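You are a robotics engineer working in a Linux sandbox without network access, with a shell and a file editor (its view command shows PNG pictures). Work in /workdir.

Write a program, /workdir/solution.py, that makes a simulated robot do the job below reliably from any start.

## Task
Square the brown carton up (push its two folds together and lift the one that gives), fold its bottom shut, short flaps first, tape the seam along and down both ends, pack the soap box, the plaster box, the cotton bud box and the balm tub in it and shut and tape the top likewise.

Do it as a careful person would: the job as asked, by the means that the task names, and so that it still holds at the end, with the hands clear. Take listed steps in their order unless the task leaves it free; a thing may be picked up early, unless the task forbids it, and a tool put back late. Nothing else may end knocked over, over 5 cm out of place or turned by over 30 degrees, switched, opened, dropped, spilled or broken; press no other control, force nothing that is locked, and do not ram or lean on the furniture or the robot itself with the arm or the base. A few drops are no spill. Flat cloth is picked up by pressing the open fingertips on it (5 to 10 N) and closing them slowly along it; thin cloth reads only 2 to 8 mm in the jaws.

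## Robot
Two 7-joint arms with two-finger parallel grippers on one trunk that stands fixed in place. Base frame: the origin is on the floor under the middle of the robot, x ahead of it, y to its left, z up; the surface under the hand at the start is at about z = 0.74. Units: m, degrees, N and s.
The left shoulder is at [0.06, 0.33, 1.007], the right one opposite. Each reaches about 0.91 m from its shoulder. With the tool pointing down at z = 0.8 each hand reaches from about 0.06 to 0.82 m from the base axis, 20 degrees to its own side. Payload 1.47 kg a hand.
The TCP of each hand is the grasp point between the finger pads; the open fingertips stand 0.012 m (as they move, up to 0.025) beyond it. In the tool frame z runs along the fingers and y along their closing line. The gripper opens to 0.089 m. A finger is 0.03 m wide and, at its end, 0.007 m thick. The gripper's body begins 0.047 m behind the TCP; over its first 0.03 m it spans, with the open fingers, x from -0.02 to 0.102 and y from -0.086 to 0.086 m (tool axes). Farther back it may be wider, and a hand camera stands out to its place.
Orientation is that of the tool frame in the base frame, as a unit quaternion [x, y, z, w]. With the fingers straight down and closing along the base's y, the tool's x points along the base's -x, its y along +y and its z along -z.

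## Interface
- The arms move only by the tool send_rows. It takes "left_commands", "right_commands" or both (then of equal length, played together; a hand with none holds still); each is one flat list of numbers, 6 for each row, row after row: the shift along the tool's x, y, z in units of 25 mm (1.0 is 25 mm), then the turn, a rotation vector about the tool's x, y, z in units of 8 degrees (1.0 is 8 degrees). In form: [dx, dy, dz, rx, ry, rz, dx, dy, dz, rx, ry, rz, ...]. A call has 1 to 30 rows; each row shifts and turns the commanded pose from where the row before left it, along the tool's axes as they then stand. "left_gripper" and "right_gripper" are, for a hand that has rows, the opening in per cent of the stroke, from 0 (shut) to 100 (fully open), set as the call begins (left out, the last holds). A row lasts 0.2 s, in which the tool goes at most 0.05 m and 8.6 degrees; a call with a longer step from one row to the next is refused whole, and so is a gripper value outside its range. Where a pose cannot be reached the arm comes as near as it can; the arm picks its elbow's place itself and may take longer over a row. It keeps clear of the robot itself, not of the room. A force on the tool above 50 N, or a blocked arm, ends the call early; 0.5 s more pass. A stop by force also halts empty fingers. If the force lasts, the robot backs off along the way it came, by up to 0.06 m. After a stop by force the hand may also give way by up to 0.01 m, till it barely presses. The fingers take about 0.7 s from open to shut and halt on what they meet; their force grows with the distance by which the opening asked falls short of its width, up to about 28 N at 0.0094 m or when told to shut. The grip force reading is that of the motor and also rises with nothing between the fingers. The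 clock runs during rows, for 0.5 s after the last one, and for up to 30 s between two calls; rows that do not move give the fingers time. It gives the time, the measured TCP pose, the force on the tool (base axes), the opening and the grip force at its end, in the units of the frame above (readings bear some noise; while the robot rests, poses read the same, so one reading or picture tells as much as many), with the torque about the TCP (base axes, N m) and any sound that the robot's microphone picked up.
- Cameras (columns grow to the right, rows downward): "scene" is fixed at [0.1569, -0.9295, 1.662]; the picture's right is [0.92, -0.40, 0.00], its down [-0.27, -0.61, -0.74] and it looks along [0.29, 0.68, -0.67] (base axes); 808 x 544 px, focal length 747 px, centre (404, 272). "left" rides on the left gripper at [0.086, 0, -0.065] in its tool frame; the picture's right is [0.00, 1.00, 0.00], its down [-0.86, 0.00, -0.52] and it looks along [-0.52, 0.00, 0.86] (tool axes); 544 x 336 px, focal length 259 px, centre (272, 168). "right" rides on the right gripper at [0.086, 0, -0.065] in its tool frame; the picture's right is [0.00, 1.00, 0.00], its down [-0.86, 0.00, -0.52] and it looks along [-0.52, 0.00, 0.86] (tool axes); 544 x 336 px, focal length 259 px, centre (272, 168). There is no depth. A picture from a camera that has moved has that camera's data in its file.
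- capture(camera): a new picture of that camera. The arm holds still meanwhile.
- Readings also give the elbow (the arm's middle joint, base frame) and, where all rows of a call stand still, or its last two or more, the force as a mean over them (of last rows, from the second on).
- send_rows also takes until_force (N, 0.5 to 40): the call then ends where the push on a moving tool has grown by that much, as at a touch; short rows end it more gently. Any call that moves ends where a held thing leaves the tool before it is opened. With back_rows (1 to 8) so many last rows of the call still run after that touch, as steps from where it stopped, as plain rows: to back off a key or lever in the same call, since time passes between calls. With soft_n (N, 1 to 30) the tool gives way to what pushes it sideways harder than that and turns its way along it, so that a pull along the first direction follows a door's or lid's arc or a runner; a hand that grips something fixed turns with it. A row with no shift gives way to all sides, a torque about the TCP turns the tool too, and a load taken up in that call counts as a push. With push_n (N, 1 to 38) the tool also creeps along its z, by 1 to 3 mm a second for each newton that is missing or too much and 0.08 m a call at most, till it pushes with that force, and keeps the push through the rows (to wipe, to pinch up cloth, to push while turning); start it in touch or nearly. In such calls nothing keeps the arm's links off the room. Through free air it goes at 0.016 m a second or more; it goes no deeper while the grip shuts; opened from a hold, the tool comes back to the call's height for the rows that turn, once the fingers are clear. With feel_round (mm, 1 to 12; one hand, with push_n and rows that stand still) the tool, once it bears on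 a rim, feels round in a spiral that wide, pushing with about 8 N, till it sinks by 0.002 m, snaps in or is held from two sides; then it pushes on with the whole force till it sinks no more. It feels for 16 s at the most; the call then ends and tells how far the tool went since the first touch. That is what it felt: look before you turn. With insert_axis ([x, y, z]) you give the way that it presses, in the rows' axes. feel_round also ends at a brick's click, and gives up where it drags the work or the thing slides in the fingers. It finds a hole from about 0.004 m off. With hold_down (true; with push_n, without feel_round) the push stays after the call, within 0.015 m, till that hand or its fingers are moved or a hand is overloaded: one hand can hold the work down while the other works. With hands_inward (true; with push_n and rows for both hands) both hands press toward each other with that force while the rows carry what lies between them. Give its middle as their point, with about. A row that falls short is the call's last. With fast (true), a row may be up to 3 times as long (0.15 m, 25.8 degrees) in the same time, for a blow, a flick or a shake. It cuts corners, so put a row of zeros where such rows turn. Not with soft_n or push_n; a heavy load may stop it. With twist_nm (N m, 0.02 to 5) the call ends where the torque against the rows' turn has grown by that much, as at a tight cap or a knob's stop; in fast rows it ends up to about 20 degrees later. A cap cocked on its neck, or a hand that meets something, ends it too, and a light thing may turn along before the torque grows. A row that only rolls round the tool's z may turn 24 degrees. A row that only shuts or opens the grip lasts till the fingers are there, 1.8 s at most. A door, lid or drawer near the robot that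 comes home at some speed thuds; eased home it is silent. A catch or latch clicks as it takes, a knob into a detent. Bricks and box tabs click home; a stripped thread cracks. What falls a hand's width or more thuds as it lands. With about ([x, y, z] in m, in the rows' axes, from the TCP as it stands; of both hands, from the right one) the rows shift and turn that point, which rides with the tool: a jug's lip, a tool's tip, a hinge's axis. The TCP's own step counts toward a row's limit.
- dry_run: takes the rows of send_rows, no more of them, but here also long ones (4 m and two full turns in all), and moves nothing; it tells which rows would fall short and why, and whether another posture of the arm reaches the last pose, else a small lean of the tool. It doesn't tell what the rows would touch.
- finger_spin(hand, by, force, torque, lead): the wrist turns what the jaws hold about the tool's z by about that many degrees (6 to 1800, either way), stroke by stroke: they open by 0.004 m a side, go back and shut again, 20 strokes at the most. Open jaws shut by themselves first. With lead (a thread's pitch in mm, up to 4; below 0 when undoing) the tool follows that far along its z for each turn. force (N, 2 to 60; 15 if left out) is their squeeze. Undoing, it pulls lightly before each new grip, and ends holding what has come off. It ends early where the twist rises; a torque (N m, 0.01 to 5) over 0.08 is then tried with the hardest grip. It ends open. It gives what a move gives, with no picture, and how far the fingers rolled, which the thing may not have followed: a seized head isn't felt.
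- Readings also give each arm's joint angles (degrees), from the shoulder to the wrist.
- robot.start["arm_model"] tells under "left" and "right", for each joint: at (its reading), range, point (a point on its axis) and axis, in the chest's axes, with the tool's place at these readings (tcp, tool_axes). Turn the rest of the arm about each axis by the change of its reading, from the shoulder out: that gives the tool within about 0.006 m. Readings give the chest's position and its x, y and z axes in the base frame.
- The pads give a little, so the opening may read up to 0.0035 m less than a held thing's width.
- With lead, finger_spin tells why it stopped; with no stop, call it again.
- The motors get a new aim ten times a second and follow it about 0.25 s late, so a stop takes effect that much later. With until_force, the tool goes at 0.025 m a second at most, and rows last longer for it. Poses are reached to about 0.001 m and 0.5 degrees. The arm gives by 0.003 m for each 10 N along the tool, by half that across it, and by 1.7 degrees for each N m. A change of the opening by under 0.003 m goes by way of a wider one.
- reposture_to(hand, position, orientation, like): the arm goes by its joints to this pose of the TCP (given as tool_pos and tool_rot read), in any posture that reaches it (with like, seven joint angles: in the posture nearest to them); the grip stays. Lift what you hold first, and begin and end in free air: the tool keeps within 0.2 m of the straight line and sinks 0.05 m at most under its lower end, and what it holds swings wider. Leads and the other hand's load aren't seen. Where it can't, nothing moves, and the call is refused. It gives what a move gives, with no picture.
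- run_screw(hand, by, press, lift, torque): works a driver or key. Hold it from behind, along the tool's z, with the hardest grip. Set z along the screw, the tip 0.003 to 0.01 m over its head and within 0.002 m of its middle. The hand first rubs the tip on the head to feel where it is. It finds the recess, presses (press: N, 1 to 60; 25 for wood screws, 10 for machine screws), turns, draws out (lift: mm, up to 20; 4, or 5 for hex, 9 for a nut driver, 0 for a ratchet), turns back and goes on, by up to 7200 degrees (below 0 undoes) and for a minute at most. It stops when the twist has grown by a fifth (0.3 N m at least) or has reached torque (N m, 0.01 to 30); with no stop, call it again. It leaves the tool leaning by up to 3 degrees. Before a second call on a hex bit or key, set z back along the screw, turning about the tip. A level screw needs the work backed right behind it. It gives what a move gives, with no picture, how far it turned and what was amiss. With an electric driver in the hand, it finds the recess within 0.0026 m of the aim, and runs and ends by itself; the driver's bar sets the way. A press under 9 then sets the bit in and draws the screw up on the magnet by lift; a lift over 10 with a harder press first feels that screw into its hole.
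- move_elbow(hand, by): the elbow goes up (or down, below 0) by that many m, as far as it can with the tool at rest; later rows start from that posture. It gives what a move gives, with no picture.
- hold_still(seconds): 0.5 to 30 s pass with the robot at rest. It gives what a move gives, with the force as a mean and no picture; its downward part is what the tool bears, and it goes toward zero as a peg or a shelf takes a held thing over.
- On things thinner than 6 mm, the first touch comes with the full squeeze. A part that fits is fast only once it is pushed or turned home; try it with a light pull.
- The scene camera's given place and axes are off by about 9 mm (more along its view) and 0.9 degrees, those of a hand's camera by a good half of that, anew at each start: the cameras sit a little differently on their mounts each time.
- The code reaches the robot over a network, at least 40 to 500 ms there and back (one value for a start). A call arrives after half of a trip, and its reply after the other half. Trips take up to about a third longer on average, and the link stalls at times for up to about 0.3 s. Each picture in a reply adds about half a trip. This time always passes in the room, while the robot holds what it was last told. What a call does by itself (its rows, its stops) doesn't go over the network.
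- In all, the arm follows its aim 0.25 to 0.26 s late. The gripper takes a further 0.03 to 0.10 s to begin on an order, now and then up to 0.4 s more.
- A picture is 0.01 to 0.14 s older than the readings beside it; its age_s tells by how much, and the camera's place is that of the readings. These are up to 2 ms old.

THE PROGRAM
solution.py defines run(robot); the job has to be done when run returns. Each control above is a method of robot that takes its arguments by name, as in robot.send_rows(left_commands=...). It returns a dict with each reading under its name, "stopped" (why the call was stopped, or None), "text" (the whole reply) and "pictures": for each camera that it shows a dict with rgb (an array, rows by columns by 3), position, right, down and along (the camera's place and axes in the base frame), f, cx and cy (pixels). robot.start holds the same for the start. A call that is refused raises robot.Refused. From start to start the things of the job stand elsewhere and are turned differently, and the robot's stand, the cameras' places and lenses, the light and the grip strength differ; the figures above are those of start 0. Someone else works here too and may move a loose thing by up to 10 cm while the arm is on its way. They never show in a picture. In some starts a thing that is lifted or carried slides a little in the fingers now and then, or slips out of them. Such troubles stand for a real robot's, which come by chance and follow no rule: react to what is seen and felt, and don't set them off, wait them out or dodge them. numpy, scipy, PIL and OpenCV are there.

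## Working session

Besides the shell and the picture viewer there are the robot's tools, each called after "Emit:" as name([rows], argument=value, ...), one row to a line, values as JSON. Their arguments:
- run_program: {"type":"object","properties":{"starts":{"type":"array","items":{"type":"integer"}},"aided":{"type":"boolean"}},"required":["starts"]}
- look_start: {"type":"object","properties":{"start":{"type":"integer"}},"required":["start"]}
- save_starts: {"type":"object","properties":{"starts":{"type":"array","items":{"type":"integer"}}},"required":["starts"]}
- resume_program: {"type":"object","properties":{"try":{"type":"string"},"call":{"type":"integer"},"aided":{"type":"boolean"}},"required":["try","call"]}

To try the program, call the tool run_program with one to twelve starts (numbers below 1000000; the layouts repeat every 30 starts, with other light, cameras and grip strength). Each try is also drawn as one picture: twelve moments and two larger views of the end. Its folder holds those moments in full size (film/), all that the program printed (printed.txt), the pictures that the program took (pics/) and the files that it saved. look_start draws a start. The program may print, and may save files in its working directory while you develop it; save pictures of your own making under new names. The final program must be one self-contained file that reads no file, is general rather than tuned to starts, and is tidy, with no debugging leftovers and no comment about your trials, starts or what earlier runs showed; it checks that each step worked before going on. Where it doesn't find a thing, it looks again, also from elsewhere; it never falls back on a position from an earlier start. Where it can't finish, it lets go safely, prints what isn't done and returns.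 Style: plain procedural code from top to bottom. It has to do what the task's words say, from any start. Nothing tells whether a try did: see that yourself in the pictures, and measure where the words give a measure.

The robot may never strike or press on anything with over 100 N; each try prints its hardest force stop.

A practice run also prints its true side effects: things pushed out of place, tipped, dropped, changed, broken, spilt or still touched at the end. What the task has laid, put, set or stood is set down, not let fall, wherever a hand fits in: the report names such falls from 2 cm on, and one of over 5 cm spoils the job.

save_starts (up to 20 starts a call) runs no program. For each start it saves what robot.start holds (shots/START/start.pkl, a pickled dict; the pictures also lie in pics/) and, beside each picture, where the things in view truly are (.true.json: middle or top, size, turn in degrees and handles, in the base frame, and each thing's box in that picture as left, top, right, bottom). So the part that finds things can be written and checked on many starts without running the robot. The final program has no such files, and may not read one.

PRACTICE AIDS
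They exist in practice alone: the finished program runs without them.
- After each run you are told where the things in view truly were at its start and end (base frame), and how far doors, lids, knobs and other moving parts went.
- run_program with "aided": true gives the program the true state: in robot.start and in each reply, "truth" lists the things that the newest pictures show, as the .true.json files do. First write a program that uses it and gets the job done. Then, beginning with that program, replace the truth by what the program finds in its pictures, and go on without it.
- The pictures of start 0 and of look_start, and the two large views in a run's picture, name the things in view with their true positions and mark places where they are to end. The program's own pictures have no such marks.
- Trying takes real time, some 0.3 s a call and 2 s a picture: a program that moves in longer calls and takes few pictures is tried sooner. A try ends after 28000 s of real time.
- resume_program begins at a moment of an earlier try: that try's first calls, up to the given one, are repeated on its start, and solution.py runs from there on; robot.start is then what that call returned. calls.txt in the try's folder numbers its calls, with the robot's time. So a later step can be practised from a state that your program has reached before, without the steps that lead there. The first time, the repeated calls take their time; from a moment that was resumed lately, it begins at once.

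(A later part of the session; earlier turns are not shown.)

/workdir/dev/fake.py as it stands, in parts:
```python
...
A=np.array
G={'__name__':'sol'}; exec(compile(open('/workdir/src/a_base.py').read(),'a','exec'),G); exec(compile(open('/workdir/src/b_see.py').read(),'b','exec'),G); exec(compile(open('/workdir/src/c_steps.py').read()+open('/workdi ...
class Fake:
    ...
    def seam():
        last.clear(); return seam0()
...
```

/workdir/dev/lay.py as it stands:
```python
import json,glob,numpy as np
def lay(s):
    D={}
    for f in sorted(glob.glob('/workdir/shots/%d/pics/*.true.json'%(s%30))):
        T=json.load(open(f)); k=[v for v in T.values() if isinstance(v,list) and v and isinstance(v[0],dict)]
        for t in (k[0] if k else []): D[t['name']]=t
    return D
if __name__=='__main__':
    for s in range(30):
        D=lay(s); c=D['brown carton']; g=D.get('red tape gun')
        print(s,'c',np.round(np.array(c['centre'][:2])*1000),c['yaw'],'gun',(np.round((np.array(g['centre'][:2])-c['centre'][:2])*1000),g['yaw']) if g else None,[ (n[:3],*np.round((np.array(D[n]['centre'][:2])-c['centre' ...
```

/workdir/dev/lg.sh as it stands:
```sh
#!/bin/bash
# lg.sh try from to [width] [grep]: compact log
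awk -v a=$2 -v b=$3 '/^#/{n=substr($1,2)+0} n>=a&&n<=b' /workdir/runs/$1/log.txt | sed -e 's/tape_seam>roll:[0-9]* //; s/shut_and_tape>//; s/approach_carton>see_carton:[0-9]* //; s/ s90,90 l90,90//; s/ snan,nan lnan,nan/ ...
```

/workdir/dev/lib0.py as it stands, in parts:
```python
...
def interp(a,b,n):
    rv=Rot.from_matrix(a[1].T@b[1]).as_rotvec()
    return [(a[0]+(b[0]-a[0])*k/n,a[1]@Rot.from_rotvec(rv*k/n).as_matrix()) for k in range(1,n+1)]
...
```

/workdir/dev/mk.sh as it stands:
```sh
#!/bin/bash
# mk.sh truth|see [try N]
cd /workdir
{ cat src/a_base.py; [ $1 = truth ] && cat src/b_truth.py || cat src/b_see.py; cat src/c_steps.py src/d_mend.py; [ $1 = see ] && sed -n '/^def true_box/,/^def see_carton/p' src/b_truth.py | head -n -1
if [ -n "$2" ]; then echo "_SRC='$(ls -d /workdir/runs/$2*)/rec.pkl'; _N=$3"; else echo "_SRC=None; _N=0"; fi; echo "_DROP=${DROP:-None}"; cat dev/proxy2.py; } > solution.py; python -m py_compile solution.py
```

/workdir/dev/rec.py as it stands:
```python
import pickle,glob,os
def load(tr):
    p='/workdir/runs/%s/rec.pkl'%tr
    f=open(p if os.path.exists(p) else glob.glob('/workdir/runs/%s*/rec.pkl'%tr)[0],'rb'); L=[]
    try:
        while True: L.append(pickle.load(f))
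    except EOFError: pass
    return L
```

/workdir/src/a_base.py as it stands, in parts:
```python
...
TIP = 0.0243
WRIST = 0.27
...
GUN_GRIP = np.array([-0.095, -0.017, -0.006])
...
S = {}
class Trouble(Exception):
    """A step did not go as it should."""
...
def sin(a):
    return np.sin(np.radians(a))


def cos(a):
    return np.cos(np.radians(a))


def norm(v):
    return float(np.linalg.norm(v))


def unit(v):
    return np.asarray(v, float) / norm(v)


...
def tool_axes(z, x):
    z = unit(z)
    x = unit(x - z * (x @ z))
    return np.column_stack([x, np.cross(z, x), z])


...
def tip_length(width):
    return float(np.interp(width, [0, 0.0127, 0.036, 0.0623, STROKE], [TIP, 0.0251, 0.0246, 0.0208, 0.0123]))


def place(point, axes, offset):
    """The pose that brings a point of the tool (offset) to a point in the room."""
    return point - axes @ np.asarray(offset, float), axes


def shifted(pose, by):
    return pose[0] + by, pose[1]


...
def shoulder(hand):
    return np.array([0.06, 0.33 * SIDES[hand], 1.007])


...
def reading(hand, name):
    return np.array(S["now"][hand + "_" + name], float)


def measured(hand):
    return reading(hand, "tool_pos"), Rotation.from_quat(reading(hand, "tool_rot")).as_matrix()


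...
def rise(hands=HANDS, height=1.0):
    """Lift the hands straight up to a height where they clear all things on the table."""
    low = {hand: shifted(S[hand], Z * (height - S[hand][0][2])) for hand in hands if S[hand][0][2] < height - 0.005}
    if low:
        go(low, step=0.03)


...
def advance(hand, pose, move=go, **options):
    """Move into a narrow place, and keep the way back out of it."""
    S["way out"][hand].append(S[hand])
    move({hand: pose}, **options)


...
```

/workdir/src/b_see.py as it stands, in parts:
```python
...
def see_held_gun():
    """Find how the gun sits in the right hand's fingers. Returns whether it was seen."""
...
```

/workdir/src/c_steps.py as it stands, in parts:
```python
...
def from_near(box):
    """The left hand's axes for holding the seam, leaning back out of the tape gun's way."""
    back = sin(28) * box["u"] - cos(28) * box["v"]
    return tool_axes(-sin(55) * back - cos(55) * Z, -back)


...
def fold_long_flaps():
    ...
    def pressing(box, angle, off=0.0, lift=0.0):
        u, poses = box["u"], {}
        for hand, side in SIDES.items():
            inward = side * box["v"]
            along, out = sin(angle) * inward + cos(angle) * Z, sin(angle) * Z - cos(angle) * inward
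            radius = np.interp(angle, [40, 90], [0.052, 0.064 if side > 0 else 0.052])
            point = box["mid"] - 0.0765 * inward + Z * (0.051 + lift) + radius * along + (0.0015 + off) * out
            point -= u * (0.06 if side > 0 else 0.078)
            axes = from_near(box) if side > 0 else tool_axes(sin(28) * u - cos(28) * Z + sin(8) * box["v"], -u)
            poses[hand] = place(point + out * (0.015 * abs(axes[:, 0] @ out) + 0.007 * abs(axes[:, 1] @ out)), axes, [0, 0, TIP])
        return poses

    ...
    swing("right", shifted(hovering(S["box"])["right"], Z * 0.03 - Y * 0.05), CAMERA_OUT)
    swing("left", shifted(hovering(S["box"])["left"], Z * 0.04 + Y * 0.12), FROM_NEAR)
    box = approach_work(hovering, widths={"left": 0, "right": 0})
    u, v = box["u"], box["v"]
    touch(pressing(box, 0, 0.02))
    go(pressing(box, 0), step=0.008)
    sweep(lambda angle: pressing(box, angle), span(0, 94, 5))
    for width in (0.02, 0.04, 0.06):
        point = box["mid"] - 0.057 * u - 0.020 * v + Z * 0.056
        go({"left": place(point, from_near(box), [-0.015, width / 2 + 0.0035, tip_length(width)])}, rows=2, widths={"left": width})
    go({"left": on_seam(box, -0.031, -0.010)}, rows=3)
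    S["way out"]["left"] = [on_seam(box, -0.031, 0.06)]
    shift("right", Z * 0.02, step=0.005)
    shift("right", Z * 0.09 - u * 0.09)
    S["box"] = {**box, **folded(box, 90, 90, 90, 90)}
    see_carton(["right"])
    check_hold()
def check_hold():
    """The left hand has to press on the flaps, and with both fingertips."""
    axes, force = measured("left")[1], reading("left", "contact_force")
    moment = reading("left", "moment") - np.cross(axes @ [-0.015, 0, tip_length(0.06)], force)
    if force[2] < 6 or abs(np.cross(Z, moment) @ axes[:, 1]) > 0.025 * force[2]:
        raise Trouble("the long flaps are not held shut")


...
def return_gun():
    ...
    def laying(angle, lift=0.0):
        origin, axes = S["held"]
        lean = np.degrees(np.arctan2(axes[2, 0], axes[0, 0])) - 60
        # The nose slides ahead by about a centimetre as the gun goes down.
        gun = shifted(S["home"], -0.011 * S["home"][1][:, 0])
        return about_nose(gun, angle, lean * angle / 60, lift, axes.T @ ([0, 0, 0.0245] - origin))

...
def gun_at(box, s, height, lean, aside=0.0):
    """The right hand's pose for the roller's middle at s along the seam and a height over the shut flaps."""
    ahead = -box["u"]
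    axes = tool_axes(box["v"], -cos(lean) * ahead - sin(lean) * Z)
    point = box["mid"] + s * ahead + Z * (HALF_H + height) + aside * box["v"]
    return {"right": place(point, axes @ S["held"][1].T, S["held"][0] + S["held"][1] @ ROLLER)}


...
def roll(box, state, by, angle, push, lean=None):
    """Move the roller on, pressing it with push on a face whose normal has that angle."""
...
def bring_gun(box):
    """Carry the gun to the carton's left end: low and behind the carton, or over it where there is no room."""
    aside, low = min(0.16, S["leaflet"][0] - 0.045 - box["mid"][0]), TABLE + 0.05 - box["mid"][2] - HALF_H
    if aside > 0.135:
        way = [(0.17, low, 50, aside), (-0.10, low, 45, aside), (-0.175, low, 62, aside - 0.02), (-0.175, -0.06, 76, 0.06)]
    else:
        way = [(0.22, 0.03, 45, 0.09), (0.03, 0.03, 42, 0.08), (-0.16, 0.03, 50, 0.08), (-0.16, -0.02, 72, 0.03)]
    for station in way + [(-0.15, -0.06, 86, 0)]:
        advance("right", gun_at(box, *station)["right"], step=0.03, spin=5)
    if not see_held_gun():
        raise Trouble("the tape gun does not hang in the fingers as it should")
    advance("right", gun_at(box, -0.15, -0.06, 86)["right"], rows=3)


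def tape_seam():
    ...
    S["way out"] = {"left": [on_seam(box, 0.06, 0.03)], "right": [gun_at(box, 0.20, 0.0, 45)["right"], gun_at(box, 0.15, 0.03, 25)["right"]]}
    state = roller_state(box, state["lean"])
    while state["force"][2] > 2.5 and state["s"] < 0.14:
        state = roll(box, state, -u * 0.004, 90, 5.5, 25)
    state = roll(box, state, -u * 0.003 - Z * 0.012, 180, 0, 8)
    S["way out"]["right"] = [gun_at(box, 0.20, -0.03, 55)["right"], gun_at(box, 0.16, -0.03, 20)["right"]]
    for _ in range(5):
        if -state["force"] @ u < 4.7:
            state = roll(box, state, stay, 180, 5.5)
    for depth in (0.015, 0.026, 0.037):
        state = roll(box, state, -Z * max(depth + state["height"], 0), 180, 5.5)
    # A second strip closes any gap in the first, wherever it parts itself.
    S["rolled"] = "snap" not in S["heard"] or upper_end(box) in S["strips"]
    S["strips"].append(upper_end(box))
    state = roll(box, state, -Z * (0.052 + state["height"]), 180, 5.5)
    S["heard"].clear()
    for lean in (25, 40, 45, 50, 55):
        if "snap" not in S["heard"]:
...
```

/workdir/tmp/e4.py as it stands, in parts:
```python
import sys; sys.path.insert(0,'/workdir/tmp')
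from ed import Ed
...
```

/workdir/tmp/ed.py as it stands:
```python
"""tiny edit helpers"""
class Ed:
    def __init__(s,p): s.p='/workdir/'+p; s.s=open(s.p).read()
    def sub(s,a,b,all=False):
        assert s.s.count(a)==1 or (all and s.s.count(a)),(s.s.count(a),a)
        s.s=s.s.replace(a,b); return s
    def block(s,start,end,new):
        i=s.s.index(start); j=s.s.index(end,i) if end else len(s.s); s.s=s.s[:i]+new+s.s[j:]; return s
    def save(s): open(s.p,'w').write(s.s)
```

```bash
cd /workdir; cp -r src old/src_055
python - <<'E'
import sys; sys.path.insert(0,'/workdir/tmp')
from ed import Ed
e=Ed('src/c_steps.py')
e.sub('''            radius = np.interp(angle, [40, 90], [0.052, 0.064 if side > 0 else 0.052])
            point = box["mid"] - 0.0765 * inward + Z * (0.051 + lift) + radius * along + (0.0015 + off) * out
            point -= u * (0.06 if side > 0 else 0.078)
            axes = from_near(box) if side > 0 else tool_axes(sin(28) * u - cos(28) * Z + sin(8) * box["v"], -u)
            poses[hand] = place(point + out * (0.015 * abs(axes[:, 0] @ out) + 0.007 * abs(axes[:, 1] @ out)), axes, [0, 0, TIP])
''','''            hinge = box["mid"] - 0.0765 * inward - u * (0.05 if side > 0 else 0.091) + Z * (0.051 + lift)
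            point = hinge + (0.062 if side > 0 else 0.059) * along + (off + np.interp(angle, [0, 32], [0.008, 0.0015])) * out
            # One corner of each fingertip keeps its place on the flap: sliding would drag the carton about.
            axes = from_near(box) if side > 0 else tool_axes(sin(28) * u - cos(28) * Z + sin(8) * box["v"], -u)
            poses[hand] = place(point, axes, [-0.015 * side, 0.007 * np.sign(axes[:, 1] @ inward), TIP])
''')
e.sub('''point = box["mid"] - 0.057 * u - 0.020 * v + Z * 0.056''','''point = box["mid"] - 0.059 * u - 0.019 * v + Z * 0.056''')
e.sub('''    """The left hand has to press on the flaps, and with both fingertips."""
    axes, force = measured("left")[1], reading("left", "contact_force")
    moment = reading("left", "moment") - np.cross(axes @ [-0.015, 0, tip_length(0.06)], force)
    if force[2] < 6 or abs(np.cross(Z, moment) @ axes[:, 1]) > 0.025 * force[2]:
''','''    """The left hand has to press on the flaps with both fingertips, one on each side of the seam."""
    (position, axes), force = measured("left"), reading("left", "contact_force")
    tips = axes @ [-0.015, 0, tip_length(0.06)]
    moment, aside = reading("left", "moment") - np.cross(tips, force), (position + tips - S["box"]["mid"]) @ S["box"]["v"]
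    if force[2] < 6 or abs(np.cross(Z, moment) @ axes[:, 1]) > 0.025 * force[2] or abs(aside) > 0.012:
''')
e.sub('''            state = roll(box, state, stay, 180, 5.5)
    for depth in (0.015, 0.026, 0.037):''','''            state = roll(box, state, -Z * max(0.014 + state["height"], 0), 180, 5.5)
    for depth in (0.016, 0.026, 0.037):''')
e.sub('''    for station in way + [(-0.15, -0.06, 86, 0)]:
        advance("right", gun_at(box, *station)["right"], step=0.03, spin=5)
    if not see_held_gun():
        raise Trouble("the tape gun does not hang in the fingers as it should")
    advance("right", gun_at(box, -0.15, -0.06, 86)["right"], rows=3)
''','''    for station in way + [(-0.15, -0.06, 86, 0)]:
        advance("right", gun_at(box, *station)["right"], step=0.03, spin=5)
    check_seat(lambda: [gun_at(box, *station)["right"] for station in way])
    advance("right", gun_at(box, -0.15, -0.06, 86)["right"], rows=3)
''')
e.save()
E
grep -n "see_held_gun" src/*.py
```

```text
src/b_see.py:276:def see_held_gun():
src/b_truth.py:33:def see_held_gun():
src/c_steps.py:305:    if not see_held_gun():
src/c_steps.py:328:    see_held_gun()
```

```bash
cd /workdir; python - <<'E'
import sys; sys.path.insert(0,'/workdir/tmp')
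from ed import Ed
e=Ed('src/c_steps.py')
e.sub('''    check_seat(lambda: [gun_at(box, *station)["right"] for station in way])
''','''    check_seat()
''')
e.sub('''    if not see_held_gun():
        raise Trouble("the tape gun does not hang in the fingers as it should")


def take_gun():''','''    check_seat()


def pinched():
    """The point of the gun that lies between the fingertips."""
    return S["held"][1].T @ ([0, 0, 0.0245] - S["held"][0])


def check_seat():
    seen, slid = see_held_gun(), GUN_GRIP[0] - pinched()[0]
    if not seen or slid > 0.018:
        S["way out"]["right"] = [shifted(pose, Z * max(slid, 0)) for pose in S["way out"]["right"]]
        raise Trouble("the tape gun does not hang in the fingers as it should")


def take_gun():''')
e.sub('''        origin, axes = S["held"]
        lean = np.degrees(np.arctan2(axes[2, 0], axes[0, 0])) - 60
''','''        lean = np.degrees(np.arctan2(S["held"][1][2, 0], S["held"][1][0, 0])) - 60
''')
e.sub('''lift, axes.T @ ([0, 0, 0.0245] - origin))''','''lift, pinched())''')
e.save()
e=Ed('src/a_base.py')
e.sub('''    """Lift the hands straight up to a height where they clear all things on the table."""
    low = {hand: shifted(S[hand], Z * (height - S[hand][0][2])) for hand in hands if S[hand][0][2] < height - 0.005}
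    if low:
''','''    """Lift the hands to a height where they clear all things on the table, and draw in one that would get out of reach."""
    low = {hand: shifted(S[hand], Z * (height - S[hand][0][2])) for hand in hands if S[hand][0][2] < height - 0.005}
    for hand, (position, axes) in low.items():
        arm = position - WRIST * axes[:, 2] - shoulder(hand)
        low[hand] = (position - unit(arm * [1, 1, 0]) * 1.2 * max(0, norm(arm) - 0.69), axes)
    if low:
''')
e.save()
E
for c in ".371 .045" ".571 -.055" ".47 0"; do python dev/fake.py $c 15; done; bash dev/mk.sh see
```

```text
(0.371, 0.045) time 840 calls 402
   fold_long_flaps:247 bo arms=14
   bring_gun:408 bo rshelf=-1
   pack:568 up lJ7=1
   pack:569 up lJ7=1
   pack:570 up lJ7=-2
   pack:571 up lJ7=-2
   pack:573 up lJ7=-1
   fold_long_flaps:247 up arms=14
   tape_seam:461 up rsing=41
(0.571, -0.055) time 835 calls 401
   fold_long_flaps:247 bo arms=14
   tape_seam:461 bo rsing=39
   fold_long_flaps:247 up arms=14
   tape_seam:468 up lsing=40
(0.47, 0.0) time 838 calls 402
   fold_long_flaps:247 bo arms=14
   tape_seam:439 bo rsing=36
   approach_carton:10 bo rsing=25
   pack:568 up lJ7=4
   pack:569 up lJ7=4
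   pack:570 up lJ7=0
   pack:571 up lJ7=0
   pack:573 up lJ7=1
   fold_long_flaps:247 up arms=14
   tape_seam:439 up rsing=36
   tape_seam:446 up rsing=37
   tape_seam:461 up rsing=28
```

```bash
cd /workdir; python dev/lay.py 2>&1 | head -40; cat dev/ends.py
```

```text
0 c [421.  -5.] -90.0 gun None [('soa', -47, 310), ('bal', 75, 220)] -90.0
1 c [371. -55.] -90.0 gun None [('soa', 183, 326), ('bal', 71, 428)] 85.0
2 c [421. -55.] -90.0 gun None [('soa', 20, 335), ('bal', -38, 476)] 59.0
3 c [371. -55.] -90.0 gun None [('soa', 57, 411), ('bal', 171, 312)] -95.0
4 c [571. -55.] -90.0 gun None [('soa', -49, 316), ('bal', 71, 224)] -91.0
5 c [571.  -5.] -90.0 gun None [('soa', -47, 310), ('bal', 75, 220)] -90.0
6 c [471. -55.] -90.0 gun None [('soa', -47, 310), ('bal', 75, 220)] -90.0
7 c [521. -55.] -90.0 gun None [('soa', -47, 310), ('bal', 75, 220)] -90.0
8 c [421. -55.] -90.0 gun None [('soa', -47, 310), ('bal', 75, 220)] -90.0
9 c [521. -55.] -90.0 gun None [('soa', 55, 473), ('bal', 102, 329)] -125.0
10 c [371.  -5.] -90.0 gun None [('soa', -67, 434), ('bal', 57, 346)] -89.0
11 c [521. -55.] -90.0 gun None [('soa', -47, 310), ('bal', 75, 220)] -90.0
12 c [471.  -5.] -90.0 gun None [('soa', -47, 310), ('bal', 75, 220)] -90.0
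13 c [571. -55.] -90.0 gun None [('soa', -47, 310), ('bal', 75, 220)] -90.0
14 c [471. -55.] -90.0 gun None [('soa', -47, 310), ('bal', 75, 220)] -90.0
15 c [471. -55.] -90.0 gun None [('soa', -47, 310), ('bal', 75, 220)] -90.0
16 c [471. -55.] -90.0 gun None [('soa', -47, 310), ('bal', 75, 220)] -90.0
17 c [471.  45.] -90.0 gun None [('soa', -47, 310), ('bal', 75, 220)] -90.0
18 c [421. -55.] -90.0 gun None [('soa', -47, 310), ('bal', 75, 220)] -90.0
19 c [421. -55.] -90.0 gun None [('soa', -47, 310), ('bal', 75, 220)] -90.0
20 c [571. -55.] -90.0 gun (array([  10., -413.]), 6.0) [('soa', 10, 320), ('bal', 93, 447)] 3.0
21 c [471. -55.] -90.0 gun None [('soa', -53, 317), ('bal', 73, 232)] -88.0
22 c [571.  45.] -90.0 gun None [('soa', -47, 310), ('bal', 75, 220)] -90.0
23 c [568.  -4.] -89.0 gun None [('soa', 183, 349), ('bal', 48, 418)] 99.0
24 c [471. -55.] -90.0 gun None [('soa', 211, 308), ('bal', 91, 400)] 89.0
25 c [471. -55.] -90.0 gun None [('soa', 23, 308), ('bal', -98, 400)] 89.0
26 c [371. -55.] -90.0 gun None [('soa', -49, 441), ('bal', 58, 335)] -98.0
Traceback (most recent call last):
  File "/workdir/dev/lay.py", line 10, in <module>
    D=lay(s); c=D['brown carton']; g=D.get('red tape gun')
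                ~^^^^^^^^^^^^^^^^
KeyError: 'brown carton'
# ends.py run: the last two hand pictures of the carton's ends, after each taping
import sys,glob; sys.path.insert(0,'/workdir/dev')
from rec import load
from PIL import Image, ImageDraw
import numpy as np
rows=[]
for d in sorted(glob.glob('/workdir/runs/%s*'%sys.argv[1])):
    L=load(d.split('/')[-1]); P=[e[2]['pictures'][e[1]['camera']]['rgb'] for e in L[1:] if e[0]=='capture' and any(f[0]=='shut_and_tape' for f in e[3]) and not any(f[0].startswith(('fold','take','tape','return')) for f in e[3])]
    if P: rows.append((d.split('start')[-1],P[-4:]))
M=Image.new('RGB',(8*160,((len(rows)+1)//2)*130))
for j,(n,P) in enumerate(rows):
    for i,p in enumerate(P):
        p=p[20:240,137:407].astype(float); im=Image.fromarray(np.clip(p*230/np.percentile(p,90),0,255).astype(np.uint8)).resize((160,130),Image.LANCZOS); ImageDraw.Draw(im).text((2,2),n+'.%d'%i,fill=(0,0,255)); M.paste(im,((j%2*4+i)*160,j//2*130))
M.save('/workdir/tmp/m.png')
```

Emit:
run_program(starts=[100,98,107,114,115,116], aided=true)

```text
start 100: the program ran to its end; ended at 2167 s after 1081 calls; force stops 0; side effects: none; picture: runs/056_start100/film.png
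truly, at the start (base frame, m): soap box middle [0.304, 0.429, 0.761], turned -89.0 degrees; brown carton inside top [0.326, -0.005, 0.818], turned -90.0 degrees; plaster box middle [0.306, 0.339, 0.759], turned -89.0 degrees; cotton bud box middle [0.426, 0.431, 0.763], turned -89.0 degrees; balm tub middle [0.428, 0.341, 0.762], turned -89.0 degrees; brown carton left top flap middle [0.456, 0.03, 0.748], turned to 0.0 degrees (shut 90.0, open 0.0); brown carton front top flap middle [0.46, -0.005, 0.742], turned to 0.0 degrees (shut 90.0, open 0.0); brown carton left wall middle [0.371, 0.03, 0.748], turned to 2.0 degrees (shut 90.0, open 0.0); goods board middle [0.367, 0.385, 0.744], turned -89.0 degrees; brown carton left bottom flap middle [0.286, 0.03, 0.748], turned to 0.0 degrees (shut 90.0, open 0.0); brown carton back top flap middle [0.46, -0.155, 0.751], turned to 0.0 degrees (shut 90.0, open 0.0); brown carton front bottom flap middle [0.282, -0.005, 0.742], turned to 0.0 degrees (shut 90.0, open 0.0); leaflet middle [0.718, -0.075, 0.873], turned -81.0 degrees; brown carton back wall middle [0.371, -0.155, 0.751], turned to 178.0 degrees (shut 90.0, open 0.0); brown carton right top flap middle [0.456, -0.19, 0.744], turned to -0.0 degrees (shut 90.0, open 0.0); brown carton right wall middle [0.371, -0.19, 0.744], turned to 2.0 degrees (shut 90.0, open 0.0)
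truly, at the end (base frame, m): brown carton middle [0.5, -0.106, 0.792], turned -95.0 degrees; soap box middle [0.472, -0.111, 0.761], turned -5.0 degrees; brown carton inside top [0.423, -0.099, 0.748], turned -95.0 degrees; plaster box middle [0.394, -0.147, 0.76], turned -4.0 degrees; cotton bud box middle [0.421, -0.043, 0.764], turned 178.0 degrees; balm tub middle [0.423, 0.185, 0.765], turned -178.0 degrees; brown carton left top flap middle [0.433, 0.009, 0.877], turned to 0.0 degrees (shut 90.0, open 0.0); brown carton right top flap middle [0.413, -0.214, 0.877], turned to -0.0 degrees (shut 90.0, open 0.0); brown carton left wall middle [0.433, 0.009, 0.792], turned to 87.5 degrees (shut 90.0, open 0.0); brown carton right wall middle [0.413, -0.214, 0.792], turned to 87.5 degrees (shut 90.0, open 0.0); red tape gun middle [0.526, -0.421, 0.769], turned 18.0 degrees; goods board middle [0.367, 0.385, 0.744], turned -89.0 degrees; brown carton back top flap middle [0.345, -0.099, 0.881], turned to -1.4 degrees (shut 90.0, open 0.0); brown carton front top flap middle [0.501, -0.106, 0.881], turned to -1.5 degrees (shut 90.0, open 0.0); brown carton left bottom flap middle [0.431, -0.029, 0.745], turned to 89.7 degrees (shut 90.0, open 0.0); brown carton right bottom flap middle [0.415, -0.175, 0.745], turned to 89.7 degrees (shut 90.0, open 0.0)
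truly, parts that move: brown carton left top flap turns from 90 (shut) to 0 (open) degrees: 0 at the start, 0 to 0 on the way, 0 at the end; brown carton front top flap turns from 90 (shut) to 0 (open) degrees: 0 at the start, -3.1 to 1.2 on the way, -1.5 at the end; brown carton left wall turns from 90 (shut) to 0 (open) degrees: 2 at the start, 2 to 135 on the way, 87.5 at the end; brown carton left bottom flap turns from 90 (shut) to 0 (open) degrees: 0 at the start, 0 to 142.1 on the way, 89.7 at the end; brown carton back top flap turns from 90 (shut) to 0 (open) degrees: 0 at the start, -2.7 to 6.5 on the way, -1.4 at the end; brown carton front bottom flap turns from 90 (shut) to 0 (open) degrees: 0 at the start, 0 to 90.3 on the way, 90 at the end; brown carton back wall turns from 90 (shut) to 0 (open) degrees: 178 at the start, 45 to 178 on the way, 92.5 at the end; brown carton right top flap turns from 90 (shut) to 0 (open) degrees: -0 at the start, -0 to -0 on the way, -0 at the end
#345 Trouble: the balm tub is not seen in the carton
#476 Trouble: the balm tub cannot be brought back
#597 Trouble: the balm tub cannot be brought back
#718 Trouble: the balm tub cannot be brought back
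#839 Trouble: the balm tub cannot be brought back
#960 Trouble: the balm tub cannot be brought back
#1081 Trouble: the balm tub cannot be brought back
#1081 Not done: pack the balm tub, fold the top's short flaps, shut and tape the top
calls 1081

start 98: the program ran to its end; ended at 531 s after 267 calls; force stops 3, the hardest at 67 N; side effects: none; picture: runs/056_start98/film.png
truly, at the start (base frame, m): brown carton middle [0.421, -0.055, 0.742], turned -90.0 degrees; soap box middle [0.374, 0.255, 0.761], turned -90.0 degrees; brown carton inside top [0.376, -0.055, 0.818], turned -90.0 degrees; plaster box middle [0.374, 0.165, 0.759], turned -90.0 degrees; cotton bud box middle [0.496, 0.255, 0.763], turned -90.0 degrees; balm tub middle [0.496, 0.165, 0.762], turned -90.0 degrees; brown carton back wall middle [0.421, -0.205, 0.751], turned to 178.0 degrees (shut 90.0, open 0.0); brown carton back top flap middle [0.51, -0.205, 0.751], turned to 0.0 degrees (shut 90.0, open 0.0); brown carton left wall middle [0.421, -0.02, 0.748], turned to 2.0 degrees (shut 90.0, open 0.0); brown carton front top flap middle [0.51, -0.055, 0.742], turned to 0.0 degrees (shut 90.0, open 0.0); brown carton left top flap middle [0.506, -0.02, 0.748], turned to 0.0 degrees (shut 90.0, open 0.0); brown carton back bottom flap middle [0.332, -0.205, 0.751], turned to 0.0 degrees (shut 90.0, open 0.0); brown carton front bottom flap middle [0.332, -0.055, 0.742], turned to 0.0 degrees (shut 90.0, open 0.0); brown carton left bottom flap middle [0.336, -0.02, 0.748], turned to 0.0 degrees (shut 90.0, open 0.0); leaflet middle [0.713, -0.127, 0.873], turned -87.0 degrees; goods board middle [0.436, 0.21, 0.744], turned -90.0 degrees
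truly, at the end (base frame, m): brown carton middle [0.354, -0.599, 0.866], turned -107.0 degrees; soap box middle [0.374, 0.255, 0.761], turned -90.0 degrees; plaster box middle [0.374, 0.165, 0.759], turned -90.0 degrees; cotton bud box middle [0.496, 0.255, 0.763], turned -90.0 degrees; balm tub middle [0.496, 0.165, 0.762], turned -90.0 degrees; brown carton left bottom flap middle [0.447, -0.553, 0.913], turned to 89.7 degrees (shut 90.0, open 0.0); brown carton left wall middle [0.459, -0.517, 0.866], turned to 88.0 degrees (shut 90.0, open 0.0); brown carton front bottom flap middle [0.391, -0.61, 0.917], turned to 89.9 degrees (shut 90.0, open 0.0); brown carton back bottom flap middle [0.463, -0.637, 0.917], turned to 89.9 degrees (shut 90.0, open 0.0); red tape gun middle [0.461, -0.445, 0.769], turned -1.0 degrees; brown carton left top flap middle [0.459, -0.517, 0.782], turned to 0.5 degrees (shut 90.0, open 0.0); goods board middle [0.436, 0.21, 0.744], turned -90.0 degrees; brown carton front top flap middle [0.353, -0.599, 0.778], turned to -1.6 degrees (shut 90.0, open 0.0)
truly, parts that move: brown carton back wall turns from 90 (shut) to 0 (open) degrees: 178 at the start, 45 to 178 on the way, 92 at the end; brown carton back top flap turns from 90 (shut) to 0 (open) degrees: 0 at the start, -0.4 to 6.7 on the way, 0.8 at the end; brown carton left wall turns from 90 (shut) to 0 (open) degrees: 2 at the start, 2 to 135 on the way, 88 at the end; brown carton front top flap turns from 90 (shut) to 0 (open) degrees: 0 at the start, -3.1 to 10.6 on the way, -1.6 at the end; brown carton left top flap turns from 90 (shut) to 0 (open) degrees: 0 at the start, -0.7 to 0.5 on the way, 0.5 at the end; brown carton back bottom flap turns from 90 (shut)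 to 0 (open) degrees: 0 at the start, 0 to 90.3 on the way, 89.9 at the end; brown carton front bottom flap turns from 90 (shut) to 0 (open) degrees: 0 at the start, 0 to 90.3 on the way, 89.9 at the end; brown carton left bottom flap turns from 90 (shut) to 0 (open) degrees: 0 at the start, 0 to 141.6 on the way, 89.7 at the end
#166 Trouble: the arm met something
#176 Trouble: the arm met something
#183 Trouble: the arm met something
#213 Trouble: the carton is not to be seen
#231 Trouble: the carton is not to be seen
#249 Trouble: the carton is not to be seen
#267 Trouble: the carton is not to be seen
#267 Not done: shut and tape the bottom, lay it on its side, stand it upright, pack the soap box, pack the plaster box, pack the cotton bud box, pack the balm tub, fold the top's short flaps, shut and tape the top
calls 267

start 107: the program ran to its end; ended at 1002 s after 481 calls; force stops 0; side effects: none; picture: runs/056_start107/film.png
truly, at the start (base frame, m): brown carton middle [0.471, 0.045, 0.742], turned -90.0 degrees; soap box middle [0.424, 0.355, 0.761], turned -90.0 degrees; brown carton inside top [0.426, 0.045, 0.818], turned -90.0 degrees; plaster box middle [0.424, 0.265, 0.759], turned -90.0 degrees; cotton bud box middle [0.546, 0.355, 0.763], turned -90.0 degrees; balm tub middle [0.546, 0.265, 0.762], turned -90.0 degrees; goods board middle [0.486, 0.31, 0.744], turned -90.0 degrees; brown carton left wall middle [0.471, 0.08, 0.748], turned to 2.0 degrees (shut 90.0, open 0.0); brown carton back wall middle [0.471, -0.105, 0.751], turned to 178.0 degrees (shut 90.0, open 0.0); brown carton front bottom flap middle [0.382, 0.045, 0.742], turned to 0.0 degrees (shut 90.0, open 0.0); brown carton left bottom flap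 middle [0.386, 0.08, 0.748], turned to 0.0 degrees (shut 90.0, open 0.0); brown carton back bottom flap middle [0.382, -0.105, 0.751], turned to 0.0 degrees (shut 90.0, open 0.0); brown carton left top flap middle [0.556, 0.08, 0.748], turned to 0.0 degrees (shut 90.0, open 0.0); brown carton front top flap middle [0.56, 0.045, 0.742], turned to 0.0 degrees (shut 90.0, open 0.0); brown carton back top flap middle [0.56, -0.105, 0.751], turned to 0.0 degrees (shut 90.0, open 0.0); leaflet middle [0.837, -0.015, 0.873], turned -98.0 degrees
truly, at the end (base frame, m): brown carton middle [0.48, -0.092, 0.792], turned -92.0 degrees; brown carton right top flap middle [0.401, -0.164, 0.839], turned to 90.0 degrees (shut 90.0, open 0.0); brown carton left top flap middle [0.406, -0.017, 0.839], turned to 90.0 degrees (shut 90.0, open 0.0); brown carton right wall middle [0.4, -0.202, 0.792], turned to 89.7 degrees (shut 90.0, open 0.0); brown carton left wall middle [0.407, 0.021, 0.792], turned to 89.7 degrees (shut 90.0, open 0.0); red tape gun middle [0.529, -0.35, 0.769], turned 2.0 degrees; brown carton back top flap middle [0.365, -0.09, 0.843], turned to 90.3 degrees (shut 90.0, open 0.0); brown carton front top flap middle [0.442, -0.091, 0.843], turned to 90.3 degrees (shut 90.0, open 0.0); brown carton back wall middle [0.327, -0.088, 0.792], turned to 90.3 degrees (shut 90.0, open 0.0); goods board middle [0.486, 0.31, 0.744], turned -90.0 degrees
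truly, parts that move: brown carton left wall turns from 90 (shut) to 0 (open) degrees: 2 at the start, 2 to 135 on the way, 89.7 at the end; brown carton back wall turns from 90 (shut) to 0 (open) degrees: 178 at the start, 45 to 178 on the way, 90.3 at the end; brown carton front bottom flap turns from 90 (shut) to 0 (open) degrees: 0 at the start, 0 to 90.3 on the way, 90 at the end; brown carton left bottom flap turns from 90 (shut) to 0 (open) degrees: 0 at the start, 0 to 141.5 on the way, 89.7 at the end; brown carton back bottom flap turns from 90 (shut) to 0 (open) degrees: 0 at the start, 0 to 90.3 on the way, 90 at the end; brown carton left top flap turns from 90 (shut) to 0 (open) degrees: 0 at the start, 0 to 136.4 on the way, 90 at the end; brown carton front top flap turns from 90 (shut) to 0 (open) degrees: 0 at the start, -2.3 to 90.3 on the way, 90.3 at the end; brown carton back top flap turns from 90 (shut) to 0 (open) degrees: 0 at the start, -2.9 to 90.3 on the way, 90.3 at the end
calls 481

start 114: the program ran to its end; ended at 1204 s after 612 calls; force stops 0; side effects: none; picture: runs/056_start114/film.png
truly, at the start (base frame, m): brown carton middle [0.471, -0.055, 0.742], turned -90.0 degrees; soap box middle [0.682, 0.253, 0.761], turned 89.0 degrees; brown carton inside top [0.426, -0.055, 0.818], turned -90.0 degrees; plaster box middle [0.684, 0.342, 0.759], turned 89.0 degrees; cotton bud box middle [0.56, 0.255, 0.763], turned 89.0 degrees; balm tub middle [0.562, 0.345, 0.762], turned 89.0 degrees; brown carton left wall middle [0.471, -0.02, 0.748], turned to 2.0 degrees (shut 90.0, open 0.0); brown carton left bottom flap middle [0.386, -0.02, 0.748], turned to 0.0 degrees (shut 90.0, open 0.0); brown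 carton front bottom flap middle [0.382, -0.055, 0.742], turned to 0.0 degrees (shut 90.0, open 0.0); brown carton left top flap middle [0.556, -0.02, 0.748], turned to 0.0 degrees (shut 90.0, open 0.0); brown carton front top flap middle [0.56, -0.055, 0.742], turned to 0.0 degrees (shut 90.0, open 0.0); brown carton back wall middle [0.471, -0.205, 0.751], turned to 178.0 degrees (shut 90.0, open 0.0); brown carton back bottom flap middle [0.382, -0.205, 0.751], turned to 0.0 degrees (shut 90.0, open 0.0); brown carton back top flap middle [0.56, -0.205, 0.751], turned to 0.0 degrees (shut 90.0, open 0.0); brown carton right wall middle [0.471, -0.24, 0.744], turned to 2.0 degrees (shut 90.0, open 0.0); brown carton right bottom flap middle [0.386, -0.24, 0.744], turned to -0.0 degrees (shut 90.0, open 0.0)
truly, at the end (base frame, m): brown carton middle [0.484, -0.098, 0.792], turned -96.0 degrees; brown carton right top flap middle [0.4, -0.164, 0.839], turned to 90.0 degrees (shut 90.0, open 0.0); brown carton left top flap middle [0.414, -0.018, 0.839], turned to 90.0 degrees (shut 90.0, open 0.0); brown carton right wall middle [0.396, -0.202, 0.792], turned to 89.8 degrees (shut 90.0, open 0.0); brown carton left wall middle [0.418, 0.02, 0.792], turned to 89.8 degrees (shut 90.0, open 0.0); brown carton back top flap middle [0.369, -0.087, 0.843], turned to 90.3 degrees (shut 90.0, open 0.0); brown carton front top flap middle [0.446, -0.094, 0.843], turned to 90.3 degrees (shut 90.0, open 0.0); red tape gun middle [0.487, -0.448, 0.769], turned 1.0 degrees; brown carton back wall middle [0.331, -0.084, 0.792], turned to 90.2 degrees (shut 90.0, open 0.0); goods board middle [0.621, 0.299, 0.744], turned 89.0 degrees
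truly, parts that move: brown carton left wall turns from 90 (shut) to 0 (open) degrees: 2 at the start, 2 to 135 on the way, 89.8 at the end; brown carton left bottom flap turns from 90 (shut) to 0 (open) degrees: 0 at the start, 0 to 142.3 on the way, 89.7 at the end; brown carton front bottom flap turns from 90 (shut) to 0 (open) degrees: 0 at the start, 0 to 90.3 on the way, 90 at the end; brown carton left top flap turns from 90 (shut) to 0 (open) degrees: 0 at the start, 0 to 137.1 on the way, 90 at the end; brown carton front top flap turns from 90 (shut) to 0 (open) degrees: 0 at the start, -1.6 to 90.3 on the way, 90.3 at the end; brown carton back wall turns from 90 (shut) to 0 (open) degrees: 178 at the start, 45 to 178 on the way, 90.2 at the end; brown carton back bottom flap turns from 90 (shut) to 0 (open) degrees: 0 at the start, 0 to 90.3 on the way, 90 at the end; brown carton back top flap turns from 90 (shut) to 0 (open) degrees: 0 at the start, -4.1 to 90.3 on the way, 90.3 at the end
#396 Trouble: a thing slipped out of the right hand
#473 Trouble: the tape gun does not hang in the fingers as it should
calls 612

start 115: the program ran to its end; ended at 933 s after 488 calls; force stops 0; side effects: plaster box was let fall 3 cm into its place; picture: runs/056_start115/film.png
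truly, at the start (base frame, m): brown carton middle [0.471, -0.055, 0.742], turned -90.0 degrees; soap box middle [0.494, 0.253, 0.761], turned 89.0 degrees; brown carton inside top [0.426, -0.055, 0.818], turned -90.0 degrees; plaster box middle [0.495, 0.343, 0.759], turned 89.0 degrees; cotton bud box middle [0.372, 0.255, 0.763], turned 89.0 degrees; balm tub middle [0.373, 0.345, 0.762], turned 89.0 degrees; brown carton back wall middle [0.471, -0.205, 0.751], turned to 178.0 degrees (shut 90.0, open 0.0); brown carton left wall middle [0.471, -0.02, 0.748], turned to 2.0 degrees (shut 90.0, open 0.0); brown carton back top flap middle [0.56, -0.205, 0.751], turned to 0.0 degrees (shut 90.0, open 0.0); brown carton front top flap middle [0.56, -0.055, 0.742], turned to 0.0 degrees (shut 90.0, open 0.0); brown carton left top flap middle [0.556, -0.02, 0.748], turned to 0.0 degrees (shut 90.0, open 0.0); brown carton back bottom flap middle [0.382, -0.205, 0.751], turned to 0.0 degrees (shut 90.0, open 0.0); brown carton front bottom flap middle [0.382, -0.055, 0.742], turned to 0.0 degrees (shut 90.0, open 0.0); brown carton right wall middle [0.471, -0.24, 0.744], turned to 2.0 degrees (shut 90.0, open 0.0); brown carton left bottom flap middle [0.386, -0.02, 0.748], turned to 0.0 degrees (shut 90.0, open 0.0); brown carton right top flap middle [0.556, -0.24, 0.744], turned to -0.0 degrees (shut 90.0, open 0.0)
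truly, at the end (base frame, m): brown carton middle [0.499, -0.098, 0.792], turned -91.0 degrees; brown carton right top flap middle [0.42, -0.17, 0.839], turned to 90.0 degrees (shut 90.0, open 0.0); brown carton left top flap middle [0.424, -0.023, 0.839], turned to 90.0 degrees (shut 90.0, open 0.0); brown carton right wall middle [0.419, -0.208, 0.792], turned to 89.7 degrees (shut 90.0, open 0.0); brown carton left wall middle [0.424, 0.015, 0.792], turned to 89.7 degrees (shut 90.0, open 0.0); brown carton back top flap middle [0.383, -0.096, 0.843], turned to 90.3 degrees (shut 90.0, open 0.0); brown carton front top flap middle [0.461, -0.097, 0.843], turned to 90.3 degrees (shut 90.0, open 0.0); red tape gun middle [0.494, -0.473, 0.769], turned 12.0 degrees; goods board middle [0.433, 0.299, 0.744], turned 89.0 degrees; brown carton back wall middle [0.345, -0.095, 0.792], turned to 90.3 degrees (shut 90.0, open 0.0)
truly, parts that move: brown carton back wall turns from 90 (shut) to 0 (open) degrees: 178 at the start, 45 to 178 on the way, 90.3 at the end; brown carton left wall turns from 90 (shut) to 0 (open) degrees: 2 at the start, 2 to 135 on the way, 89.7 at the end; brown carton back top flap turns from 90 (shut) to 0 (open) degrees: 0 at the start, -3 to 90.3 on the way, 90.3 at the end; brown carton front top flap turns from 90 (shut) to 0 (open) degrees: 0 at the start, -3.4 to 90.3 on the way, 90.3 at the end; brown carton left top flap turns from 90 (shut) to 0 (open) degrees: 0 at the start, 0 to 138.6 on the way, 90 at the end; brown carton back bottom flap turns from 90 (shut) to 0 (open) degrees: 0 at the start, -1.5 to 90.3 on the way, 90 at the end; brown carton front bottom flap turns from 90 (shut) to 0 (open) degrees: 0 at the start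, -1.5 to 90.3 on the way, 90 at the end; brown carton right wall turns from 90 (shut) to 0 (open) degrees: 2 at the start, 2 to 135 on the way, 89.7 at the end
calls 488

start 116: the program ran to its end; ended at 950 s after 477 calls; force stops 0; side effects: none; picture: runs/056_start116/film.png
truly, at the start (base frame, m): soap box middle [0.322, 0.386, 0.761], turned -98.0 degrees; brown carton inside top [0.326, -0.055, 0.818], turned -90.0 degrees; plaster box middle [0.309, 0.297, 0.759], turned -98.0 degrees; cotton bud box middle [0.442, 0.368, 0.763], turned -98.0 degrees; balm tub middle [0.429, 0.279, 0.762], turned -98.0 degrees; brown carton left top flap middle [0.456, -0.02, 0.748], turned to 0.0 degrees (shut 90.0, open 0.0); leaflet middle [0.72, -0.122, 0.873], turned -89.0 degrees; brown carton front top flap middle [0.46, -0.055, 0.742], turned to 0.0 degrees (shut 90.0, open 0.0); brown carton left wall middle [0.371, -0.02, 0.748], turned to 2.0 degrees (shut 90.0, open 0.0); brown carton back top flap middle [0.46, -0.205, 0.751], turned to 0.0 degrees (shut 90.0, open 0.0); brown carton back wall middle [0.371, -0.205, 0.751], turned to 178.0 degrees (shut 90.0, open 0.0); brown carton left bottom flap middle [0.286, -0.02, 0.748], turned to 0.0 degrees (shut 90.0, open 0.0); brown carton front bottom flap middle [0.282, -0.055, 0.742], turned to 0.0 degrees (shut 90.0, open 0.0); goods board middle [0.377, 0.333, 0.744], turned -98.0 degrees; brown carton back bottom flap middle [0.282, -0.205, 0.751], turned to 0.0 degrees (shut 90.0, open 0.0)
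truly, at the end (base frame, m): brown carton middle [0.492, -0.092, 0.792], turned -92.0 degrees; brown carton right top flap middle [0.413, -0.164, 0.839], turned to 90.0 degrees (shut 90.0, open 0.0); brown carton left top flap middle [0.417, -0.017, 0.839], turned to 90.0 degrees (shut 90.0, open 0.0); brown carton right wall middle [0.412, -0.202, 0.792], turned to 89.9 degrees (shut 90.0, open 0.0); brown carton left wall middle [0.418, 0.021, 0.792], turned to 89.9 degrees (shut 90.0, open 0.0); red tape gun middle [0.423, -0.468, 0.769], turned 1.0 degrees; brown carton back top flap middle [0.377, -0.089, 0.843], turned to 90.3 degrees (shut 90.0, open 0.0); brown carton front top flap middle [0.454, -0.091, 0.843], turned to 90.3 degrees (shut 90.0, open 0.0); brown carton back wall middle [0.339, -0.088, 0.792], turned to 90.1 degrees (shut 90.0, open 0.0); goods board middle [0.377, 0.333, 0.744], turned -98.0 degrees; leaflet middle [0.72, -0.122, 0.873], turned -89.0 degrees
truly, parts that move: brown carton left top flap turns from 90 (shut) to 0 (open) degrees: 0 at the start, 0 to 136.7 on the way, 90 at the end; brown carton front top flap turns from 90 (shut) to 0 (open) degrees: 0 at the start, -3.2 to 90.3 on the way, 90.3 at the end; brown carton left wall turns from 90 (shut) to 0 (open) degrees: 2 at the start, 2 to 135 on the way, 89.9 at the end; brown carton back top flap turns from 90 (shut) to 0 (open) degrees: 0 at the start, -3.5 to 90.3 on the way, 90.3 at the end; brown carton back wall turns from 90 (shut) to 0 (open) degrees: 178 at the start, 45 to 178 on the way, 90.1 at the end; brown carton left bottom flap turns from 90 (shut) to 0 (open) degrees: 0 at the start, 0 to 141.9 on the way, 89.7 at the end; brown carton front bottom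 flap turns from 90 (shut) to 0 (open) degrees: 0 at the start, 0 to 90.3 on the way, 90 at the end; brown carton back bottom flap turns from 90 (shut) to 0 (open) degrees: 0 at the start, 0 to 90.3 on the way, 90 at the end
calls 477
```

```bash
cd /workdir; bash dev/lg.sh 056_start98 150 195 215
```

```text
#150 tape_seam:1058 t323 L[299,-57,963] F[0,1,-1] w60 R[385,-450,1012] F[0,3,3] w22 B[403,-414,866] y4 W88 bo tap[396,-337,980] y83 t90
#151 tape_seam:1059 t324 L[419,-71,961] F[1,-1,1] w60 R[385,-450,1012] F[1,4,3] w22
#152 tape_seam:1060 t326 L[419,-71,931] F[0,0,0] w60 R[385,-450,1012] F[-1,3,2] w22 b25 s96 h-46 v0 f5.6 a74
#153 t328 R[384,-454,1012] F[0,2,1] w22 B[404,-421,866] y4 W88 bo b25 s101 h-49 v1 f4.5 a82
#154 t329 R[383,-458,1010] F[0,1,3] w22 B[403,-425,866] y4 W88 bo b25 s104 h-47 v1 f6.0 a88
#155 t331 R[382,-462,1011] F[-1,1,3] w22 B[403,-428,866] y5 W88 bo b25 s108 h-48 v1 f5.9 a91
#156 t332 R[382,-466,1011] F[0,1,2] w22 B[403,-433,866] y5 W88 bo b25 s113 h-49 v0 f5.1 a93
#157 t333 R[382,-470,1011] F[0,2,3] w22 B[402,-437,866] y5 W88 bo b25 s117 h-48 v0 f5.3 a85
#158 t335 R[380,-473,1011] F[0,2,2] w22 B[402,-440,866] y5 W88 bo b25 s120 h-48 v-1 f4.7 a78
#159 t336 R[380,-477,1010] F[0,2,2] w22 B[402,-443,866] y5 W88 bo b25 s123 h-47 v-1 f5.8 a81
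#160 t337 R[381,-481,1011] F[0,2,1] w22 B[402,-447,866] y5 W88 bo b25 s128 h-48 v-0 f4.8 a81
#161 t339 R[381,-485,1010] F[0,2,2] w22 B[403,-451,866] y6 W88 bo b25 s131 h-48 v1 f5.6 a86
#162 t340 R[380,-489,1011] F[0,2,2] w22 B[402,-455,866] y6 W88 bo b25 s136 h-48 v1 f5.0 a86
#163 t342 R[379,-493,1010] F[0,2,3] w22 B[402,-459,866] y6 W88 bo b25 s140 h-48 v1 f5.8 a91
#164 t343 R[378,-497,1011] F[0,0,2] w22 B[402,-463,866] y6 W88 bo b25 s144 h-48 v1 f5.7 a95
#165 t346 R[378,-516,972] F[-1,1,6] w23 B[404,-463,866] y6 W88 bo STOP row 12 (right hand): the force on the tool passed its limit
#166 t347 L[420,-70,933] F[0,0,0] w60 !! Trouble: the arm met something
#167 let_go:1215 t350 R[378,-503,1086] F[0,0,-5] w22 B[403,-466,866] y7 W88 bo tap[390,-390,1048] y83 t90
#168 let_go:1215 t352 R[379,-490,1123] F[1,0,-4] w22 B[404,-466,866] y7 W88 bo tap[389,-397,1049] y83 t89
#169 let_go:1215 t353 L[419,-70,972] F[0,0,0] w60 R[379,-490,1123] F[0,-1,-4] w22
#170 let_go>rise:291 t354 L[420,-70,1000] F[0,0,0] w60 R[379,-490,1123] F[0,1,-5] w22 B[403,-466,866] y7 W88 bo
#171 let_go>return_gun:955 t357 R[470,-464,1045] F[0,-1,-5] w22 B[423,-587,866] y-11 W88 bo tap[527,-449,942] y-3 t61 <rip, snap>
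#172 return_gun>see_held_gun:588 PIC right =see_he True roller -52,32,258 tau 101 grip -98,-19,6 q54
#173 let_go>return_gun:957 t359 R[468,-465,1014] F[0,0,-4] w22 B[422,-589,866] y-11 W88 bo tap[525,-451,911] y-4 t61
#174 let_go>return_gun:958 t361 R[468,-466,984] F[0,0,-4] w22 tap[525,-452,881] y-3 t61
#175 let_go>return_gun:959 t364 R[373,-467,940] F[2,3,5] w22 B[394,-606,868] y-13 W88 bo tap[453,-459,854] y-6 t41 STOP row 15 (right hand): the force on the tool passed its limit
#176 let_go>return_gun:959 t366 L[420,-70,1000] F[1,0,0] w60 R[373,-467,940] F[1,1,6] w22 B[393,-606,868] y-13 W88 bo !! Trouble: the arm met something
#177 let_go:1213 t367 R[372,-466,971] F[1,1,-3] w22 B[410,-613,866] y-13 W88 bo tap[439,-456,871] y-5 t52
#178 let_go>return_gun:955 t369 R[468,-466,1046] F[0,0,-4] w22 B[407,-616,866] y-13 W88 bo tap[503,-450,926] y-3 t77
#179 return_gun>see_held_gun:588 PIC right =see_he True roller -118,41,225 tau 121 grip -92,-17,0 q35
#180 let_go>return_gun:957 t372 R[462,-465,999] F[-1,0,1] w22 tap[519,-450,887] y-2 t67
#181 let_go>return_gun:958 t373 R[461,-464,988] F[0,-1,-3] w22 tap[528,-448,882] y-1 t61 STOP row 4 (right hand): the force on the tool changed by as muc
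#182 let_go>return_gun:959 t378 R[356,-469,864] F[0,1,1] w22 B[421,-624,866] y-13 W88 bo tap[468,-462,808] y-4 t19 STOP row 23 (right hand): the force on the tool passed its limit
#183 let_go>return_gun:959 t379 L[420,-70,1000] F[-1,1,0] w60 R[355,-469,863] F[0,1,4] w22 B[420,-624,866] y-13 W88 bo !! Trouble: the arm met something
#184 let_go:1213 t380 R[356,-469,896] F[1,1,-3] w22 tap[462,-462,826] y-5 t27
#185 let_go>return_gun:955 t383 R[461,-465,1036] F[-1,0,-4] w22 B[427,-624,866] y-17 W88 bo tap[496,-449,901] y-2 t80
#186 return_gun>see_held_gun:588 PIC right =see_he False roller -118,41,225 tau 121 grip -92,-17,0 q7
#187 let_go>return_gun:957 t385 R[461,-465,1003] F[0,0,0] w22 tap[529,-451,884] y-4 t63
#188 let_go>return_gun:958 t386 R[460,-464,998] F[1,0,-3] w22 tap[534,-451,882] y-3 t61 STOP row 3 (right hand): the force on the tool changed by as muc
#189 let_go>return_gun:959 t391 R[336,-461,807] F[0,-1,-3] w22 tap[461,-446,777] y-1 t3
#190 let_go>return_gun:960 t394 R[337,-460,792] F[0,0,-2] w22 tap[461,-445,769] y-1 t0 STOP row 6 (right hand): the force on the tool changed by as muc
#191 release>grip:260 t395 R[337,-460,792] F[0,1,1] w56
#192 let_go>return_gun:962 t397 R[336,-459,862] F[0,0,1] w56
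#193 let_go>return_gun:963 PIC right =gun_in [462,-443,771] y-1 up0,0,10 q133
#194 return_gun>rise:291 t398 R[336,-460,1000] F[0,0,-1] w56
#195 let_go>rise:291 t400 L[418,-70,1059] F[-1,-1,1] w60 R[335,-460,1059] F[0,0,0] w56
```

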